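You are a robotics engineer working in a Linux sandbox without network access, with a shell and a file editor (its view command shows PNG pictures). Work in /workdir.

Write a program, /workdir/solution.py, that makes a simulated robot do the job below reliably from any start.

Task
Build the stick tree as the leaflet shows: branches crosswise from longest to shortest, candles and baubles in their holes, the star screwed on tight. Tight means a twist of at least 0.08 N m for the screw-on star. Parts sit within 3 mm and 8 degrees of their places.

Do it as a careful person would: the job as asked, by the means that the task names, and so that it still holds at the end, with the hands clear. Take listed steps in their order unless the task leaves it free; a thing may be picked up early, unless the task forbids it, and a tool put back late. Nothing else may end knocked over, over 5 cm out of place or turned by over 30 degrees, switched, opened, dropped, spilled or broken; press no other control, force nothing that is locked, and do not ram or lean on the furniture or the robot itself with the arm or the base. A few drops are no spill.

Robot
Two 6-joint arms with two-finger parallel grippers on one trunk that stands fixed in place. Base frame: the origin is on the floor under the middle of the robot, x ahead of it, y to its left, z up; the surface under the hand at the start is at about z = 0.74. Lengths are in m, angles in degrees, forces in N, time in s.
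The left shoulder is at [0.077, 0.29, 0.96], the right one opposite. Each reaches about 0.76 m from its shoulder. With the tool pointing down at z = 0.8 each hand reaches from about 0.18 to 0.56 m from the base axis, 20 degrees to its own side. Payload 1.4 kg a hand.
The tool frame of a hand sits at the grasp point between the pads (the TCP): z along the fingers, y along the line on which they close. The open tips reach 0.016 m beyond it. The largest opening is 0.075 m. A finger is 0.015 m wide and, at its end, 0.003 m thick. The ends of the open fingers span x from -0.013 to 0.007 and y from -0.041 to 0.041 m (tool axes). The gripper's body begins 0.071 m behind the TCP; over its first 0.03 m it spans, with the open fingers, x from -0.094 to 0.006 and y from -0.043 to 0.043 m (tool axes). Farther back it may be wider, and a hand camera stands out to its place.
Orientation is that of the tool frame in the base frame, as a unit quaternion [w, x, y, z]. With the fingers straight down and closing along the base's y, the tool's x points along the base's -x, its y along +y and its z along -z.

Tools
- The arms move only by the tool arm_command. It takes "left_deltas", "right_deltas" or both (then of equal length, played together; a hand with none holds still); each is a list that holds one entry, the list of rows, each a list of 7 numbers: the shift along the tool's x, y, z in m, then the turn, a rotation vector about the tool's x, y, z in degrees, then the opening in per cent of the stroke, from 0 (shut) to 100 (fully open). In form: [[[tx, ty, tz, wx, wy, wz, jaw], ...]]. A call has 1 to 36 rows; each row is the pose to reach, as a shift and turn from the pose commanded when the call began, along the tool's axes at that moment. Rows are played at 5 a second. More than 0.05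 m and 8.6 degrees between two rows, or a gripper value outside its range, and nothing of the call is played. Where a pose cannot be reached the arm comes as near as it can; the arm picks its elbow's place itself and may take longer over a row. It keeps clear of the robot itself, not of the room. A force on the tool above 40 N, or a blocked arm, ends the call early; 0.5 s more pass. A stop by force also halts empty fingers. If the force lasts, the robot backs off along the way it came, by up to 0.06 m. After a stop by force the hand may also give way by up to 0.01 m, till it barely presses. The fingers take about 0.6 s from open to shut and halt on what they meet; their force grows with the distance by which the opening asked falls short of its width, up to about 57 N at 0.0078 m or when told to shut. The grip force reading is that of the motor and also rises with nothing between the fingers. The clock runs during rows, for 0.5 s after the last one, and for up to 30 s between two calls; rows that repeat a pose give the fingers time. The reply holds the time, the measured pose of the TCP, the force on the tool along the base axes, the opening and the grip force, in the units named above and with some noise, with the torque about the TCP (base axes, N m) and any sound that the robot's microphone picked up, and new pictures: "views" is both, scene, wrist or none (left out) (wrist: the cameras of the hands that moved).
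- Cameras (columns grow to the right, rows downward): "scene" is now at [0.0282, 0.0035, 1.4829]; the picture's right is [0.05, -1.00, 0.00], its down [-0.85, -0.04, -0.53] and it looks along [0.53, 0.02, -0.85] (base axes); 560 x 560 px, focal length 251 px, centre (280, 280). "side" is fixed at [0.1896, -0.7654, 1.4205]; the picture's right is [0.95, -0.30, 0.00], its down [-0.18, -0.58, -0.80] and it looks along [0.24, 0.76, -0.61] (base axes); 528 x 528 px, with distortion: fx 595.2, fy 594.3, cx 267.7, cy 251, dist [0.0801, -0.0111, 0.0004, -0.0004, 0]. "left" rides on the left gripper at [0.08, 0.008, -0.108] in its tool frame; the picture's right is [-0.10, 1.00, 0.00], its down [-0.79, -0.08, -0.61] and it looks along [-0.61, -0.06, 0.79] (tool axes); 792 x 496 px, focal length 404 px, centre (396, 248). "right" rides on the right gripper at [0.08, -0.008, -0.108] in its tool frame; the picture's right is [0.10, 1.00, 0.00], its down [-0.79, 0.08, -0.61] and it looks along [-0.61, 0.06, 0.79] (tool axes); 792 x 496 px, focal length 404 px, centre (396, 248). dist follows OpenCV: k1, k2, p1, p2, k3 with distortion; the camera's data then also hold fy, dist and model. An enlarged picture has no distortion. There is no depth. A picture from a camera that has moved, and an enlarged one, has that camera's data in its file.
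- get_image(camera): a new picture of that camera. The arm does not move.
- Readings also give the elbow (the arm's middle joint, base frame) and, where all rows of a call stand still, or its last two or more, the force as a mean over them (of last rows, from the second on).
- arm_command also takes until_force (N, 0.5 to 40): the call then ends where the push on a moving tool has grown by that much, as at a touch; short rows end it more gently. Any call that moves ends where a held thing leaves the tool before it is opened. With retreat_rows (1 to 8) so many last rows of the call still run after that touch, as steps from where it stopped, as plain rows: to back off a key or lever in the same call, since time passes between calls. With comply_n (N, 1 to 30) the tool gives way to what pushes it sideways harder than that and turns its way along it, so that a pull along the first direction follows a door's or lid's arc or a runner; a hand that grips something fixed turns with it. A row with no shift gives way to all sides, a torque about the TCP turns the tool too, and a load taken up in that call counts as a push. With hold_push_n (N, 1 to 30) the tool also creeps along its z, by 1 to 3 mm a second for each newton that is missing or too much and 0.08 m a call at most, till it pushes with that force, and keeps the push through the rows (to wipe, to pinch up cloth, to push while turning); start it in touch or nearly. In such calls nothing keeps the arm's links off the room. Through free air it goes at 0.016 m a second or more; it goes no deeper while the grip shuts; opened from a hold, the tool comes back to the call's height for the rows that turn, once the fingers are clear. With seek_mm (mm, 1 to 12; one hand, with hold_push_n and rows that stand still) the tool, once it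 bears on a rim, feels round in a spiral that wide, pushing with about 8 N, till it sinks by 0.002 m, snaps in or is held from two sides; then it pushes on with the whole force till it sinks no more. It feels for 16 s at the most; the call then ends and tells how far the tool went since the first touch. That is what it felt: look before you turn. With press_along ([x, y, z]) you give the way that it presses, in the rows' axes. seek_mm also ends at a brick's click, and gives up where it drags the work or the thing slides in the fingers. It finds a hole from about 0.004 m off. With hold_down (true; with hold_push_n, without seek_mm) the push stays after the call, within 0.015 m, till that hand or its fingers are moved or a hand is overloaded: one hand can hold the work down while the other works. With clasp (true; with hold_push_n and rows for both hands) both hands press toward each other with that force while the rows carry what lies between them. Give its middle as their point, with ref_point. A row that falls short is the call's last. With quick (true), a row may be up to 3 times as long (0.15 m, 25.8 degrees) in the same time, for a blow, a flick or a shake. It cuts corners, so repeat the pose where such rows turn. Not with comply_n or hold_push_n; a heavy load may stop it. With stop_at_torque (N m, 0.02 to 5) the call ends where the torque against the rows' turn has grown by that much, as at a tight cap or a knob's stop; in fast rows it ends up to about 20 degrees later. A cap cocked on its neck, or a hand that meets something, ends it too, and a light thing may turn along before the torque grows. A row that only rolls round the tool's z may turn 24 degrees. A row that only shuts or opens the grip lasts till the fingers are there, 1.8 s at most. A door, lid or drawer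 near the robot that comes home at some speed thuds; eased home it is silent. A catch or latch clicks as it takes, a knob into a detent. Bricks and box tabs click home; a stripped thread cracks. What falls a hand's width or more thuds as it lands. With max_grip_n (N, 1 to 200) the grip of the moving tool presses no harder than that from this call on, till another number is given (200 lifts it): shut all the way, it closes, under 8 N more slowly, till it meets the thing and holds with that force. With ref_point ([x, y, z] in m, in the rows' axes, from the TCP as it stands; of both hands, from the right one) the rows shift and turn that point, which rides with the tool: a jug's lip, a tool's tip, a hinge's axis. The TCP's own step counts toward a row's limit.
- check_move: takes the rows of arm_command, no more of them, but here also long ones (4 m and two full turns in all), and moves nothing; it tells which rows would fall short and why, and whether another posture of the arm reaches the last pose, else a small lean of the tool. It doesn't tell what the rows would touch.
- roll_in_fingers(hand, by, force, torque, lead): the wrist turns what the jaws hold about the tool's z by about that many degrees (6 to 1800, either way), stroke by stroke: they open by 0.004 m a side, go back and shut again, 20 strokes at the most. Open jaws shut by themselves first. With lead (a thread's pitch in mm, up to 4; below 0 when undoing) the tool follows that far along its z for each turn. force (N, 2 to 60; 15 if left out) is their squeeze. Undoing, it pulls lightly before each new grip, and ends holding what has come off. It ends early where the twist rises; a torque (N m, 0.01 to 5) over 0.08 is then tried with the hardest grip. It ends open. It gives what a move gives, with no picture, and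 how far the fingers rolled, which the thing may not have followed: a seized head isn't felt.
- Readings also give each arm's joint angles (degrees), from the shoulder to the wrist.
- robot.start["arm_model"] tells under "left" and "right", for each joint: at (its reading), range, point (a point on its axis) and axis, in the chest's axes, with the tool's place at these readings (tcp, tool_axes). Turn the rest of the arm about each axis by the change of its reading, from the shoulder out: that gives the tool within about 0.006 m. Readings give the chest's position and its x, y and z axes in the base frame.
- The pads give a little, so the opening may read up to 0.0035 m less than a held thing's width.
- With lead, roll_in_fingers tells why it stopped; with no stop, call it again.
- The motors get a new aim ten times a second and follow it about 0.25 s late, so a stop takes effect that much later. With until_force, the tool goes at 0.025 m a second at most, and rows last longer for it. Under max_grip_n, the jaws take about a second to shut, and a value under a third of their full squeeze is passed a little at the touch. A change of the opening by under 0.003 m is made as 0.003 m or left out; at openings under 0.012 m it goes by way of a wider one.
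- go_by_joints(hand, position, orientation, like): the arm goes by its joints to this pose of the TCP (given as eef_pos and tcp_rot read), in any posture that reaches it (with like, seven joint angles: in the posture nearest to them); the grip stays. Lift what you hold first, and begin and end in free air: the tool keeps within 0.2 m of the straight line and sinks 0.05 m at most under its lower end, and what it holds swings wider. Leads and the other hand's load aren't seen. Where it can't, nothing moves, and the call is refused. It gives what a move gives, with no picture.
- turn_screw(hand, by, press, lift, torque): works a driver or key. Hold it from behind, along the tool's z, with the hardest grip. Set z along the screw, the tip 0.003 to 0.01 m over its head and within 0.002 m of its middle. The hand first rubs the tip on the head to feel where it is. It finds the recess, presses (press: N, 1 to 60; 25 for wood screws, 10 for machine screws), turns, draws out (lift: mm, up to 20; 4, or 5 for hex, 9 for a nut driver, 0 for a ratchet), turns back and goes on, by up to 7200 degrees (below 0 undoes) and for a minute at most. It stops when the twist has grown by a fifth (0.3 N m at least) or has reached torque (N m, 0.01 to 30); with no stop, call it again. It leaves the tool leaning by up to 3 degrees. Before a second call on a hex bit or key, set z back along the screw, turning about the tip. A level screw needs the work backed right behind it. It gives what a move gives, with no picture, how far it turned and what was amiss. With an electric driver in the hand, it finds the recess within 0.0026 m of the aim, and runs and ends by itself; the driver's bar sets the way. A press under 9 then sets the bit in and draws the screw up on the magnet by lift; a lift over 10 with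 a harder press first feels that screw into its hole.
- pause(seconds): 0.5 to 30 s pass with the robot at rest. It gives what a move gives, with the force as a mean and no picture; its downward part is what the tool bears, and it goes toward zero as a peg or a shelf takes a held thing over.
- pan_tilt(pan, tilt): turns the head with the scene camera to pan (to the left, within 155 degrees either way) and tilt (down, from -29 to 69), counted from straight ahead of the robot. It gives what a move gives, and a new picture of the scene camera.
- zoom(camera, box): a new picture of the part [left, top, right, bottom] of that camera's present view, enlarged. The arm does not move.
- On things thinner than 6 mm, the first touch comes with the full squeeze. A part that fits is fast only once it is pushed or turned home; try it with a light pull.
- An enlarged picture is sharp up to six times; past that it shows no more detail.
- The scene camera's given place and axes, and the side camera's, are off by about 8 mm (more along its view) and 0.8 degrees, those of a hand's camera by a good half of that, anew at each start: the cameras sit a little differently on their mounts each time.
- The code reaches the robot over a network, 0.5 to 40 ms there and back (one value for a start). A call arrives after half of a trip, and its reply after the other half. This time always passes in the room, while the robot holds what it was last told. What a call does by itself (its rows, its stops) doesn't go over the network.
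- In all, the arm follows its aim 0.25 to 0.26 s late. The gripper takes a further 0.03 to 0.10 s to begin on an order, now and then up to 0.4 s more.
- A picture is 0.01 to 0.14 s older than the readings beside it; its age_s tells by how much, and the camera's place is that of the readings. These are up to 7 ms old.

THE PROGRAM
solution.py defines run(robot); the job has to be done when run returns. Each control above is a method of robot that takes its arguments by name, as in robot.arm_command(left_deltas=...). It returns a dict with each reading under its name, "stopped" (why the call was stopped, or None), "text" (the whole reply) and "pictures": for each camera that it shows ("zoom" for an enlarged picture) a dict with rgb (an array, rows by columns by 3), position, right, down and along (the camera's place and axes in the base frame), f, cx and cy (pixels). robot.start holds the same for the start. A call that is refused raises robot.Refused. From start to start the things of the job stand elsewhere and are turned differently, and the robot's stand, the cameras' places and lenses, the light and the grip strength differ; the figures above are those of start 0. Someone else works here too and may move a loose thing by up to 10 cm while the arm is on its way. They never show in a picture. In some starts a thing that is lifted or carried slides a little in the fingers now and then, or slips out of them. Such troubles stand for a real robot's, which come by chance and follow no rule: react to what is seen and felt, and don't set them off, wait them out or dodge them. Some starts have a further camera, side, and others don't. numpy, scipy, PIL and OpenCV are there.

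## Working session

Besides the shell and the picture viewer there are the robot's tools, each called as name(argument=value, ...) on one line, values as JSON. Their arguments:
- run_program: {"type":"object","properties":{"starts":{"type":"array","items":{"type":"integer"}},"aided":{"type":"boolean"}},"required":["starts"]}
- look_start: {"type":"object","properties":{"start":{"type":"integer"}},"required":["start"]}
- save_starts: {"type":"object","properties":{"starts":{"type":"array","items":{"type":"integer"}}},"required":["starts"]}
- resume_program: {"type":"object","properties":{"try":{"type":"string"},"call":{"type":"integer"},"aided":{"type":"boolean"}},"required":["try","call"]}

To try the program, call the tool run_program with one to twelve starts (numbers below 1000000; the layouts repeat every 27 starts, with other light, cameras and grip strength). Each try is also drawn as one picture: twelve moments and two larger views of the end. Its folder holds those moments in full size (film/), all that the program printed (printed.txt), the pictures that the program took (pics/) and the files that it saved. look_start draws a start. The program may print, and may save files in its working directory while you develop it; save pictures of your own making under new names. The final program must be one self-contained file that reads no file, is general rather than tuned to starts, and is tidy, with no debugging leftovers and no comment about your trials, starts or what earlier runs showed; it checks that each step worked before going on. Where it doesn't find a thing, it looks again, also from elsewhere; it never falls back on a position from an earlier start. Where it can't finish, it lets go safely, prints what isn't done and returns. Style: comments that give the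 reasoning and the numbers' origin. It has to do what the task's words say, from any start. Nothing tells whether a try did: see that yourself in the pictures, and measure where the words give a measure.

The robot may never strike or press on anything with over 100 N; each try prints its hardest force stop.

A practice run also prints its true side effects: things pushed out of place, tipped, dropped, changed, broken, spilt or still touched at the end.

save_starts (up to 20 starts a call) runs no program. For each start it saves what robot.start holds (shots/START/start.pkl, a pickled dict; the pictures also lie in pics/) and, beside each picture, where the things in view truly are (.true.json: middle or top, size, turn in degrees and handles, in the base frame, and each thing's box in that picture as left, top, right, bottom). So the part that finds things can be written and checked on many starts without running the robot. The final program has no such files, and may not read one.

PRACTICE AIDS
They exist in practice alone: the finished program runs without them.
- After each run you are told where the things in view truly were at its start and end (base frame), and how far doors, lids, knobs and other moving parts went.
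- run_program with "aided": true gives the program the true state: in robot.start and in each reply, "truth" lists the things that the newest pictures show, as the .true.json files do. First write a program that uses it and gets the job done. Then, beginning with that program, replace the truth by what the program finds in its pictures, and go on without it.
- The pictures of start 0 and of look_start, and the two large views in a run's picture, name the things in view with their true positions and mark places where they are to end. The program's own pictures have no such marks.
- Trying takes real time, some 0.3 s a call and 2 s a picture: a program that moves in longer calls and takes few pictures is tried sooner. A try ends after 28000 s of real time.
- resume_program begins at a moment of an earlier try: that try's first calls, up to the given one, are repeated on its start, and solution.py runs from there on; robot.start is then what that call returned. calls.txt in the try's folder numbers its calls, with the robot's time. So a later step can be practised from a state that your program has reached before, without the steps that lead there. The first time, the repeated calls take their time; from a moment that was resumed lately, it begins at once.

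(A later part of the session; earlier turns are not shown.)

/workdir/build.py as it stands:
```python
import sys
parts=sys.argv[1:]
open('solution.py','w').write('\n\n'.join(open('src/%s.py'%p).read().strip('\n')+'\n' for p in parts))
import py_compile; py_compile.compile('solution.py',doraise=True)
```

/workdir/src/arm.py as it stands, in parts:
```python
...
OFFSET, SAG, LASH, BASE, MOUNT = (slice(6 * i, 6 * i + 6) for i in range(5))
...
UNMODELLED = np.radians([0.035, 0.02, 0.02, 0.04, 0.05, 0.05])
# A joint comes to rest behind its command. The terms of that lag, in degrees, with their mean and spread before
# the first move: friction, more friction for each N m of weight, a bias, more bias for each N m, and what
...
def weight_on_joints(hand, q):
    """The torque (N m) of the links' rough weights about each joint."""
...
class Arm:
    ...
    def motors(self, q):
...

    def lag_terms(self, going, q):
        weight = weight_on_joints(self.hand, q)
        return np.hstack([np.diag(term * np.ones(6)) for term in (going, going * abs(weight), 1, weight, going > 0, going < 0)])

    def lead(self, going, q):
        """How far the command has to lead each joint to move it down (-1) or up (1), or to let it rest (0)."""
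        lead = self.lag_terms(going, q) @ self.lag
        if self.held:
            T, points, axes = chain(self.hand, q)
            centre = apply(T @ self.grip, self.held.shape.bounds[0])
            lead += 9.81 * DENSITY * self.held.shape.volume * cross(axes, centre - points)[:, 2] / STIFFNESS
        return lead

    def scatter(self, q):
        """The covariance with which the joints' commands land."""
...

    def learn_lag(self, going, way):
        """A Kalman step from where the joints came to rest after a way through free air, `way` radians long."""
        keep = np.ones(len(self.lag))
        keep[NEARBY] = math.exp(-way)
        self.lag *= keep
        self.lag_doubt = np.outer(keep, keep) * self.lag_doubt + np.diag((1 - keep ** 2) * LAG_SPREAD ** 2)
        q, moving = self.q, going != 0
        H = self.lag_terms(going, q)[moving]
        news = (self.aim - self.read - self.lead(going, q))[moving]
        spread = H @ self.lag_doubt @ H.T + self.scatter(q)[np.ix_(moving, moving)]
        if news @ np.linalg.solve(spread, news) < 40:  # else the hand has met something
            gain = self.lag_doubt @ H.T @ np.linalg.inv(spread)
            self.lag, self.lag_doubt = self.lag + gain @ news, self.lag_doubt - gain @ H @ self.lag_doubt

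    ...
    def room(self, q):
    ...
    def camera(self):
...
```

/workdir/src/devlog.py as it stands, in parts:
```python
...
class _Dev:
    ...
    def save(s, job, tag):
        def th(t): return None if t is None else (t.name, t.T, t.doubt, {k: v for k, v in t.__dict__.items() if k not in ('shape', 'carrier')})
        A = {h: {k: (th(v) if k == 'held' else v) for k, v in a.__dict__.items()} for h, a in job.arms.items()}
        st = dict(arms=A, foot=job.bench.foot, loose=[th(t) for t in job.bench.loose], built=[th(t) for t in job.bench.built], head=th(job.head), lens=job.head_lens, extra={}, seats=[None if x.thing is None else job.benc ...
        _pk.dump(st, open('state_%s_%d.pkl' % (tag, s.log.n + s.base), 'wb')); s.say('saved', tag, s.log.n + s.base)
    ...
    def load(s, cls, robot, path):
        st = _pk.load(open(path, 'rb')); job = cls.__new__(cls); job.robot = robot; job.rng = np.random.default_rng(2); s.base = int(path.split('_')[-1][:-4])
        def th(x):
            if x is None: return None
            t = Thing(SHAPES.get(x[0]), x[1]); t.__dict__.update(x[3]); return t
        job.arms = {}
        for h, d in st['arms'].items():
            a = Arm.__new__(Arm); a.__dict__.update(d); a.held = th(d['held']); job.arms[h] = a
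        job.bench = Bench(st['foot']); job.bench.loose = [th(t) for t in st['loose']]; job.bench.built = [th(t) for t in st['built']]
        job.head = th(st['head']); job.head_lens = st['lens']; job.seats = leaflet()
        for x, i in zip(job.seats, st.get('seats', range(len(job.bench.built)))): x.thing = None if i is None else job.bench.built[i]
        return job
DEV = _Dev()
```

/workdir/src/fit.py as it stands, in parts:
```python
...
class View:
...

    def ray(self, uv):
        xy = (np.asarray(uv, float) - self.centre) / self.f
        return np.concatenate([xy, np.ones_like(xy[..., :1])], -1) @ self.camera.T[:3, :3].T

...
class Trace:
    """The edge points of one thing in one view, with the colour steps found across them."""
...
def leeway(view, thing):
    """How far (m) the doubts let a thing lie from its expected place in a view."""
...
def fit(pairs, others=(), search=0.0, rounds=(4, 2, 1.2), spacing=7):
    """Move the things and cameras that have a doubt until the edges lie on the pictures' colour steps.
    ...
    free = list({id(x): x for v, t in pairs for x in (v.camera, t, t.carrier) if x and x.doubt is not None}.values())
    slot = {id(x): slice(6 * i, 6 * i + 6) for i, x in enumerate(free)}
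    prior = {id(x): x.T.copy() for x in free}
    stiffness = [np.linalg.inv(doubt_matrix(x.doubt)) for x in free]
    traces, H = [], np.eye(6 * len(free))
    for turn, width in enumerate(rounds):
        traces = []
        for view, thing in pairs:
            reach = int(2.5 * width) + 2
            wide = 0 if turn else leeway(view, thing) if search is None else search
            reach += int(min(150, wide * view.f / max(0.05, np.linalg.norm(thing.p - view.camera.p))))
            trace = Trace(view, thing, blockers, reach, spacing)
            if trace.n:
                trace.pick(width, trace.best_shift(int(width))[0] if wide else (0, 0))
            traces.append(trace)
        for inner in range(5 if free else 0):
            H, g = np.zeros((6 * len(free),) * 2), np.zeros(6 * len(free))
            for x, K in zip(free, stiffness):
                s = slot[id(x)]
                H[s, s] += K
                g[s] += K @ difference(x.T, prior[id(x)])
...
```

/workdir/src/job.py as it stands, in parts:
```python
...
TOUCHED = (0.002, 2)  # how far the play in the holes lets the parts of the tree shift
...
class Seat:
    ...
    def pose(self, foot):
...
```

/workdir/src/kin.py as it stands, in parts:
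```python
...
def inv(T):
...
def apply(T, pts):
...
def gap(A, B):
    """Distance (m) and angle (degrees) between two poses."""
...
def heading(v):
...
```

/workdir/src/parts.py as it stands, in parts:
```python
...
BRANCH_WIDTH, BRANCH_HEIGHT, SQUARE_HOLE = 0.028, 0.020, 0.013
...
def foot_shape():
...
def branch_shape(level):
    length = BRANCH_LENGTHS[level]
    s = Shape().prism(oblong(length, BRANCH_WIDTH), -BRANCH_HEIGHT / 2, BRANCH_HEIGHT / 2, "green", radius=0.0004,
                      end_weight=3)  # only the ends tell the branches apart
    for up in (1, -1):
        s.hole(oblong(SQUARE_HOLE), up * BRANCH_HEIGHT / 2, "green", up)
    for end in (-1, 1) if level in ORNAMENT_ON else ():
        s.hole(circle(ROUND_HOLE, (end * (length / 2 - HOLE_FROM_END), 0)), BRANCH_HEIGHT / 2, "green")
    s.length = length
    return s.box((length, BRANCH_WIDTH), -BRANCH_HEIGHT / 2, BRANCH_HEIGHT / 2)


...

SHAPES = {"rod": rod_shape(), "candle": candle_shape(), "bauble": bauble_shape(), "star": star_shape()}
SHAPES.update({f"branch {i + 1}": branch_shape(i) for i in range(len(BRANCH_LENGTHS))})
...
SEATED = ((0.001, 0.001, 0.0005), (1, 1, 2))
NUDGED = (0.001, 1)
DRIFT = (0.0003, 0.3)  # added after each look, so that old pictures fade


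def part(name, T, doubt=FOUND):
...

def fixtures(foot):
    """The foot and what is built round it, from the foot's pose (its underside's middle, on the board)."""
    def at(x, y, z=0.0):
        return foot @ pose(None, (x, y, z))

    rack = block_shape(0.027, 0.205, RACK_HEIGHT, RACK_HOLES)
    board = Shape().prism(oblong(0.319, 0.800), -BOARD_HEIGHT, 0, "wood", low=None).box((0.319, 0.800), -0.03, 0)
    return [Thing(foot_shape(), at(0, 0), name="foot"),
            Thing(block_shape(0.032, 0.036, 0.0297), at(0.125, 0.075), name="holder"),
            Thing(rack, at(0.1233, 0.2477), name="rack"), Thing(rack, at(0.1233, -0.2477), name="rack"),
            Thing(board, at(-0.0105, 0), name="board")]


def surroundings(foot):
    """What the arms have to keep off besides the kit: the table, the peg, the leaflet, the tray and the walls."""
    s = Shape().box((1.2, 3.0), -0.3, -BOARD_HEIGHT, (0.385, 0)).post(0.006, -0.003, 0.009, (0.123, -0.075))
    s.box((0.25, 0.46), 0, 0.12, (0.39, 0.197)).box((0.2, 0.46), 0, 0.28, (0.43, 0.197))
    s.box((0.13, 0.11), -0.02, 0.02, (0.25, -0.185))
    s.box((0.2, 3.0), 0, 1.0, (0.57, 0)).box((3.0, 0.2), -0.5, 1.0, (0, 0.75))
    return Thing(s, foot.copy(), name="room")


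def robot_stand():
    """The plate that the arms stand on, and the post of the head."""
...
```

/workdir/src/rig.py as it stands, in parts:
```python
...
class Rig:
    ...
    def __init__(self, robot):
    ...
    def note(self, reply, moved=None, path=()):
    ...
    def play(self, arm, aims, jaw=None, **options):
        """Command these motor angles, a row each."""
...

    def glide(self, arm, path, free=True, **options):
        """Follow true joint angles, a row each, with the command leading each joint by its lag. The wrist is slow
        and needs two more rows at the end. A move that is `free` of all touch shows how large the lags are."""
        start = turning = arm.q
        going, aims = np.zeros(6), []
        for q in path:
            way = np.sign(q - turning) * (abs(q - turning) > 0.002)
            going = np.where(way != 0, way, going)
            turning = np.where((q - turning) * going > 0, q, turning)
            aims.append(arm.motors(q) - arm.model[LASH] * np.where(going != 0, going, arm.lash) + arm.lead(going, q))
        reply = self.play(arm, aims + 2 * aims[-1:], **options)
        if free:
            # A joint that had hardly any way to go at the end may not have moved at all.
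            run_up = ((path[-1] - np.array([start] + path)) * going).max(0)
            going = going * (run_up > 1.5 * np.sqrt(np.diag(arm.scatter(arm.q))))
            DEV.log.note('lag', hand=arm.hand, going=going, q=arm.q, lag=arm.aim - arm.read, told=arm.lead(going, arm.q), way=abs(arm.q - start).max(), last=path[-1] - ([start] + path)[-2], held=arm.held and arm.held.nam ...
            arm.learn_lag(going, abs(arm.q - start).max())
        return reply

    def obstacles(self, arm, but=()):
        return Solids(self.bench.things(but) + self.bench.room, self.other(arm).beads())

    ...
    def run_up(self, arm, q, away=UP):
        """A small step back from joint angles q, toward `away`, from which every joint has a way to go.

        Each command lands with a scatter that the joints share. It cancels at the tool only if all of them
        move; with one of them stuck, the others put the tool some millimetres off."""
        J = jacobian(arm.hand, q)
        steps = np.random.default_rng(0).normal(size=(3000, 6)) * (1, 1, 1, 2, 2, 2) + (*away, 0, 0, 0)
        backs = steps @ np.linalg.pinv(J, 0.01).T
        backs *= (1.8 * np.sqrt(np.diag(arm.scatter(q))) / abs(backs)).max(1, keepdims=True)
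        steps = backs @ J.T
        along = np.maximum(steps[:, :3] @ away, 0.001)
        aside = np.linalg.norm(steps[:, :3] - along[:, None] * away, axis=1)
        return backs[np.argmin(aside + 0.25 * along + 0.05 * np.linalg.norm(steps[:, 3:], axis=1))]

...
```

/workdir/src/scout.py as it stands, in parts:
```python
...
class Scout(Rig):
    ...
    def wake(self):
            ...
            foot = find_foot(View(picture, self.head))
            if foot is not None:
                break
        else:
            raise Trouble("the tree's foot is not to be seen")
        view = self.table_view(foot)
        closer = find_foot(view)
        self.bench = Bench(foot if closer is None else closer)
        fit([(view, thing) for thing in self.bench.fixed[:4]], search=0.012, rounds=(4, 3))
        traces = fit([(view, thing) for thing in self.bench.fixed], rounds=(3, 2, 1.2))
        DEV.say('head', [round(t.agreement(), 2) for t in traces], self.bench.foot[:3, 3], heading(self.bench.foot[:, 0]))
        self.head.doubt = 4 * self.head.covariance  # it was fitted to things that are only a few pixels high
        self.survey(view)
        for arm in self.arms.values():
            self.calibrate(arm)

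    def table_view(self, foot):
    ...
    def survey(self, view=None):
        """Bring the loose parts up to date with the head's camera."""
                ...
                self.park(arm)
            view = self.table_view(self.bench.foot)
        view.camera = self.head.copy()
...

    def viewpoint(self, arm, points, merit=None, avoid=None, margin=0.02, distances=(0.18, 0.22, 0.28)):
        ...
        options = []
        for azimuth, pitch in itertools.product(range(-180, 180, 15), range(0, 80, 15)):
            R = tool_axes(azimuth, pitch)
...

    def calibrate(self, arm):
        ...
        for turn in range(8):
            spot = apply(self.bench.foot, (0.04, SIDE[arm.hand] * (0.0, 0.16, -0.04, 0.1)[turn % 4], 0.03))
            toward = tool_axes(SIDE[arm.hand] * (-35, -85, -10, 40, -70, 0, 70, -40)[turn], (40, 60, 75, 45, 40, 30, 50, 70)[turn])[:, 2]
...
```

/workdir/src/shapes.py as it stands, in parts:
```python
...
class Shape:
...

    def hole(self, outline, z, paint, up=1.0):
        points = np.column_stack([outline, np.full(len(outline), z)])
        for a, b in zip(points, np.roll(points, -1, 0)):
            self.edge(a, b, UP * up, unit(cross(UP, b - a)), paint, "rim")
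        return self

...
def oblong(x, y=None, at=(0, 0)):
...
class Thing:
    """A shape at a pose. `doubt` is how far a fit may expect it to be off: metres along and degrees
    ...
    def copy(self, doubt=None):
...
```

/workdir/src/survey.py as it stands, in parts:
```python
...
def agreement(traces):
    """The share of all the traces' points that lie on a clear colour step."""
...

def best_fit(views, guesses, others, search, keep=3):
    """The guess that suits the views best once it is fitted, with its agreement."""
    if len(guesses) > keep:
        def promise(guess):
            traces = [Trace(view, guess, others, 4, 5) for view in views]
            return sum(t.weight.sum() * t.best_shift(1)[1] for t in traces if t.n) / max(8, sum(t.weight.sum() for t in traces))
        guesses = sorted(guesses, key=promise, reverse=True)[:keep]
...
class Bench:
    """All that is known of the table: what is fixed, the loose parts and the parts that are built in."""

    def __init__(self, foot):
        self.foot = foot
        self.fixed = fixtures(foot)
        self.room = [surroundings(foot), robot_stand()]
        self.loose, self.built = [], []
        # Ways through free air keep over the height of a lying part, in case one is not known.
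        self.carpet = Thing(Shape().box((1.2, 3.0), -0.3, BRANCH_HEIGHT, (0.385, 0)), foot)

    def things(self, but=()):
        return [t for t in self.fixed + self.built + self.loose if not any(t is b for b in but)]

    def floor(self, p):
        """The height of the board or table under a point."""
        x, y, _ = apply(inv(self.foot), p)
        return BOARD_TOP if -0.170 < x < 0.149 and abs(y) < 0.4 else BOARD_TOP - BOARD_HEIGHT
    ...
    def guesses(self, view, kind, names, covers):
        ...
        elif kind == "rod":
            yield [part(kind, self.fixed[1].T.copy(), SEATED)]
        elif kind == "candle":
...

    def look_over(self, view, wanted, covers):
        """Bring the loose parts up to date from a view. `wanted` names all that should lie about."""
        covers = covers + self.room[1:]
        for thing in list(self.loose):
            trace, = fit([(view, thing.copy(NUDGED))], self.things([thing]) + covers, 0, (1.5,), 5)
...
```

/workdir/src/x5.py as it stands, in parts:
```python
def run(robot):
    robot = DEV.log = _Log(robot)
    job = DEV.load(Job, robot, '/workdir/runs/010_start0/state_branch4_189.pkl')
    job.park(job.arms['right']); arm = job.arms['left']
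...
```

```bash
cd /workdir
python - <<'EOF'
def sub(path,*pairs):
    s=open(path).read()
    for a,b in zip(pairs[::2],pairs[1::2]):
        assert s.count(a)>=1,(path,a)
        s=s.replace(a,b)
    open(path,'w').write(s)
open('/workdir/ed.py','w').write('''def sub(name,*pairs):
    path='/workdir/src/%s.py'%name; s=open(path).read()
    for a,b in zip(pairs[::2],pairs[1::2]):
        assert s.count(a)>=1,(path,a)
        s=s.replace(a,b)
    open(path,'w').write(s)
def cut(name,start,end,new):
    path='/workdir/src/%s.py'%name; s=open(path).read(); a=s.index(start); b=s.index(end,a+1) if end else len(s)
    open(path,'w').write(s[:a]+new+s[b:])
''')
import sys; sys.path.insert(0,'/workdir')
from ed import *
cut('arm','# A joint comes to rest behind','SCATTER','''# A joint comes to rest behind its command. The terms of that lag in degrees, as fitted to some hundred moves,
# and their spread from one robot to the next.
LAG_MEAN, LAG_SPREAD = np.radians([
    ([0.34, 0.26, 0.84, 0.49, 0.49, 0.54], [0.08, 0.15, 0.15, 0.1, 0.1, 0.1]),      # friction
    ([0, 0.096, 0, 0.45, 1.3, 0], [0.001, 0.015, 0.02, 0.1, 0.3, 0.001]),           # more of it for each N m of weight
    ([0, 0.03, 0.08, 0.055, 0.1, 0.06], [0.01, 0.02, 0.03, 0.03, 0.03, 0.03]),      # and for each degree of the last row
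    ([0, -0.1, 0.49, 0, 0, 0], [0.03, 0.1, 0.15, 0.08, 0.05, 0.05]),                # a bias
    ([0, 0, 0.057, 0, -0.2, 0], [0.001, 0.015, 0.03, 0.1, 0.2, 0.001]),             # more of it for each N m
    ([0] * 6, [0.08, 0.12, 0.15, 0.12, 0.1, 0.1]),                                  # what holds only here, going up
    ([0] * 6, [0.08, 0.12, 0.15, 0.12, 0.1, 0.1]),                                  # and going down
]).transpose(1, 0, 2).reshape(2, -1)
NEARBY = slice(30, 42)
''')
sub('arm','''    def lag_terms(self, going, q):
        weight = weight_on_joints(self.hand, q)
        return np.hstack([np.diag(term * np.ones(6)) for term in (going, going * abs(weight), 1, weight, going > 0, going < 0)])

    def lead(self, going, q):''','''    def lag_terms(self, going, q, step):
        weight, speed = weight_on_joints(self.hand, q), np.minimum(np.degrees(abs(step)), 3)
        terms = going, going * abs(weight), going * speed, 1, weight, going > 0, going < 0
        return np.hstack([np.diag(term * np.ones(6)) for term in terms])

    def lead(self, going, q, step=0.0):''',
"lead = self.lag_terms(going, q) @ self.lag","lead = self.lag_terms(going, q, step) @ self.lag",
"def learn_lag(self, going, way):","def learn_lag(self, going, way, step):",
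"math.exp(-way)","math.exp(-0.03 - way)",
"H = self.lag_terms(going, q)[moving]","H = self.lag_terms(going, q, step)[moving]",
"self.lead(going, q))[moving]","self.lead(going, q, step))[moving]")
cut('rig','    def glide(self','    def obstacles','''    def glide(self, arm, path, free=True, **options):
        """Follow true joint angles, a row each, with the command leading each joint by its lag. The wrist is slow
        and needs two more rows at the end. A move that is `free` of all touch shows how large the lags are."""
        start = turning = arm.q
        going, aims, steps = np.zeros(6), [], np.diff([start] + path, axis=0)
        for q, step in zip(path, steps):
            way = np.sign(q - turning) * (abs(q - turning) > 0.002)
            going = np.where(way != 0, way, going)
            turning = np.where((q - turning) * going > 0, q, turning)
            aims.append(arm.motors(q) - arm.model[LASH] * np.where(going != 0, going, arm.lash) + arm.lead(going, q, step))
        reply = self.play(arm, aims + 2 * aims[-1:], **options)
        if free:
            # A joint that had hardly any way to go at the end may not have moved at all.
            run_up = ((path[-1] - np.array([start] + path)) * going).max(0)
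            going = going * (run_up > 1.5 * np.sqrt(np.diag(arm.scatter(arm.q))))
            arm.lash = np.where(going != 0, going, arm.lash)
            DEV.log.note('lag', hand=arm.hand, going=going, q=arm.q, lag=arm.aim - arm.read, told=arm.lead(going, arm.q, steps[-1]), way=abs(arm.q - start).max(), last=steps[-1], held=arm.held and arm.held.name, load=arm.lead(going, arm.q) - arm.lag_terms(going, arm.q, 0.0) @ arm.lag)
            arm.learn_lag(going, abs(arm.q - start).max(), steps[-1])
        return reply

''')
sub('rig',"backs *= (1.8 *","backs *= (2.2 *")
# the loose foot
sub('parts','''def fixtures(foot):
    """The foot and what is built round it, from the foot's pose (its underside's middle, on the board)."""
    def at(x, y, z=0.0):
        return foot @ pose(None, (x, y, z))
''','''def fixtures(frame):
    """The rod's holder, the racks and the board, in the frame of the place where the foot is set out."""
    def at(x, y):
        return frame @ pose(None, (x, y, 0))
''','''    return [Thing(foot_shape(), at(0, 0), name="foot"),
            Thing(block''','''    return [Thing(block''','def surroundings(foot):','def surroundings(frame):','Thing(s, foot.copy(), name="room")','Thing(s, frame, name="room")',
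'SHAPES = {"rod"','SHAPES = {"foot": foot_shape(), "rod"',
'''        s.hole(oblong(SQUARE_HOLE), up * BRANCH_HEIGHT / 2, "green", up)''','''        s.hole(oblong(SQUARE_HOLE), up * BRANCH_HEIGHT / 2, "green", up, weight=3)''',
'DRIFT = (0.0003, 0.3)  # added after each look, so that old pictures fade','''DRIFT = (0.0003, 0.3)  # added after each look, so that old pictures fade
SLID = ((0.002, 0.002, 0.0001), (0.02, 0.02, 1.5))  # the foot, once the tree has been touched''')
sub('shapes','def hole(self, outline, z, paint, up=1.0):','def hole(self, outline, z, paint, up=1.0, weight=1.0):','paint, "rim")','paint, "rim", weight=weight)')
s=open('/workdir/src/survey.py').read()
s=s.replace('''    def __init__(self, foot):
        self.foot = foot
        self.fixed = fixtures(foot)
        self.room = [surroundings(foot), robot_stand()]
''','''    def __init__(self, frame):
        self.frame = frame
        self.fixed = fixtures(frame)
        self.room = [surroundings(frame), robot_stand()]
        self.foot = part("foot", frame.copy(), None)
''').replace("(0.385, 0)), foot)","(0.385, 0)), frame)").replace("self.fixed + self.built + self.loose","self.fixed + [self.foot] + self.built + self.loose").replace("inv(self.foot)","inv(self.frame)").replace("self.fixed[1].T.copy()","self.fixed[0].T.copy()")
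s=s.replace('''def best_fit(views, guesses, others, search, keep=3):
    """The guess that suits the views best once it is fitted, with its agreement."""
    if len(guesses) > keep:
        def promise(guess):
            traces = [Trace(view, guess, others, 4, 5) for view in views]
''','''def best_fit(views, guesses, others, search, keep=3):
    """The guess that suits the views best once it is fitted, with its agreement."""
    if len(guesses) > keep:
        def promise(guess):
            traces = [Trace(view, guess, others, max(4, view.pixels(search / 2, guess.p)), 5) for view in views]
''')
s=s.replace('''    def look_over(self, view, wanted, covers):
        """Bring the loose parts up to date from a view. `wanted` names all that should lie about."""
        covers = covers + self.room[1:]
''','''    def find_tree(self, view, covers):
        """Follow the foot, with all that is built on it, if it has been pushed."""
        tries = []
        for search in (0.004, 0.03, 0.11):
            foot = self.foot.copy(((search, search, 0.0001), (0.02, 0.02, 5)))
            riders = [Thing(t.shape, t.T.copy(), carrier=foot) for t in self.built]
            tries.append((agreement(fit([(view, foot)], riders + self.fixed + covers, search, (5, 3, 2, 1.2), 5)), foot.T))
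            if tries[-1][0] > 0.7:
                break
        score, T = max(tries, key=lambda t: t[0])
        if score > 0.45 and (gap(T, self.foot.T)[0] > 0.002 or gap(T, self.foot.T)[1] > 2):
            for thing in self.built:
                thing.T, thing.doubt = T @ inv(self.foot.T) @ thing.T, TOUCHED
            self.foot.T, self.foot.doubt = T, SLID

    def look_over(self, view, wanted, covers):
        """Bring the parts up to date from a view. `wanted` names all that should lie about."""
        covers = covers + self.room[1:]
        self.find_tree(view, covers)
''')
open('/workdir/src/survey.py','w').write(s)
sub('fit','''    def ray(self, uv):''','''    def pixels(self, length, at):
        return int(min(150, length * self.f / max(0.05, np.linalg.norm(at - self.camera.p))))

    def ray(self, uv):''','''            reach = int(2.5 * width) + 2
            wide = 0 if turn else leeway(view, thing) if search is None else search
            reach += int(min(150, wide * view.f / max(0.05, np.linalg.norm(thing.p - view.camera.p))))
            trace = Trace(view, thing, blockers, reach, spacing)
''','''            wide = 0 if turn else leeway(view, thing) if search is None else search
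            trace = Trace(view, thing, blockers, int(2.5 * width) + 2 + view.pixels(wide, thing.p), spacing)
''')
sub('parts','NUDGED = (0.001, 1)\n','NUDGED = (0.001, 1)\nTOUCHED = ((0.002, 0.002, 0.001), (1.5, 1.5, 2.5))  # the play in the holes lets the parts of the tree shift so far\n')
sub('scout','''        fit([(view, thing) for thing in self.bench.fixed[:4]], search=0.012, rounds=(4, 3))
        traces = fit([(view, thing) for thing in self.bench.fixed], rounds=(3, 2, 1.2))
''','''        fit([(view, thing) for thing in self.bench.things() if thing.name != "board"], search=0.012, rounds=(4, 3))
        traces = fit([(view, thing) for thing in self.bench.things()], rounds=(3, 2, 1.2))
''','self.bench.foot[:3, 3], heading(self.bench.foot[:, 0])','self.bench.frame[:3, 3], heading(self.bench.frame[:, 0])','self.table_view(self.bench.foot)','self.table_view(self.bench.frame)','apply(self.bench.foot,','apply(self.bench.frame,','range(0, 80, 15)','range(0, 110, 15)')
sub('devlog',"foot=job.bench.foot,","frame=job.bench.frame, foot=th(job.bench.foot),","Bench(st['foot']);","Bench(st['frame']); job.bench.foot = th(st['foot']);")
EOF
grep -n "foot" src/job.py src/rig.py src/survey.py | head -40
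```

```text
src/job.py:14:    def pose(self, foot):
src/job.py:15:        return (foot if self.on is None else self.on.pose(foot) if self.on.thing is None else self.on.thing.T) @ self.local
src/job.py:54:        T = seat.pose(self.bench.foot)
src/job.py:62:        tree = [part(seat.name, seat.pose(bench.foot)) for seat in self.seats[1:3]]
src/job.py:72:            x = apply(inv(bench.foot), beads[:, :3])[:, 0]
src/job.py:174:        arm, foot = place.arm, self.bench.foot
src/job.py:175:        turn = facing(seat.pose(foot), place.T)
src/job.py:178:            return seat.pose(foot) @ pose(None, height * UP) @ turn
src/job.py:195:        DEV.say('left', seat.name, '%.2f' % seat.thing.score, (difference(seat.thing.T, seat.pose(foot)) * 1000).round(1), 'rod', (difference(self.seats[0].thing.T, self.seats[0].pose(foot)) * 1000).round(1))
src/survey.py:63:def find_foot(view):
src/survey.py:64:    """The foot's pose from the red patch that comes nearest to its plate's size, or None."""
src/survey.py:80:        self.foot = part("foot", frame.copy(), None)
src/survey.py:86:        return [t for t in self.fixed + [self.foot] + self.built + self.loose if not any(t is b for b in but)]
src/survey.py:167:        """Follow the foot, with all that is built on it, if it has been pushed."""
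src/survey.py:170:            foot = self.foot.copy(((search, search, 0.0001), (0.02, 0.02, 5)))
src/survey.py:171:            riders = [Thing(t.shape, t.T.copy(), carrier=foot) for t in self.built]
src/survey.py:172:            tries.append((agreement(fit([(view, foot)], riders + self.fixed + covers, search, (5, 3, 2, 1.2), 5)), foot.T))
src/survey.py:176:        if score > 0.45 and (gap(T, self.foot.T)[0] > 0.002 or gap(T, self.foot.T)[1] > 2):
src/survey.py:178:                thing.T, thing.doubt = T @ inv(self.foot.T) @ thing.T, TOUCHED
src/survey.py:179:            self.foot.T, self.foot.doubt = T, SLID
```

```bash
cd /workdir && ls src && wc -l src/*.py && cat b.sh ed.py
```

```text
arm.py
body.py
devlog.py
eye.py
fit.py
head.py
job.py
kin.py
parts.py
plan.py
rig.py
scout.py
shapes.py
survey.py
x1.py
x2.py
x3.py
x4.py
x5.py
x_base.py
   181 src/arm.py
   149 src/body.py
    54 src/devlog.py
    14 src/eye.py
   249 src/fit.py
    12 src/head.py
   195 src/job.py
   154 src/kin.py
   133 src/parts.py
   146 src/plan.py
   221 src/rig.py
   104 src/scout.py
   174 src/shapes.py
   206 src/survey.py
    22 src/x1.py
    38 src/x2.py
    65 src/x3.py
     8 src/x4.py
    25 src/x5.py
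    27 src/x_base.py
  2177 total
python build.py head kin shapes fit parts body survey eye arm rig plan scout job devlog "$@"
def sub(name,*pairs):
    path='/workdir/src/%s.py'%name; s=open(path).read()
    for a,b in zip(pairs[::2],pairs[1::2]):
        assert s.count(a)>=1,(path,a)
        s=s.replace(a,b)
    open(path,'w').write(s)
def cut(name,start,end,new):
    path='/workdir/src/%s.py'%name; s=open(path).read(); a=s.index(start); b=s.index(end,a+1) if end else len(s)
    open(path,'w').write(s[:a]+new+s[b:])
```

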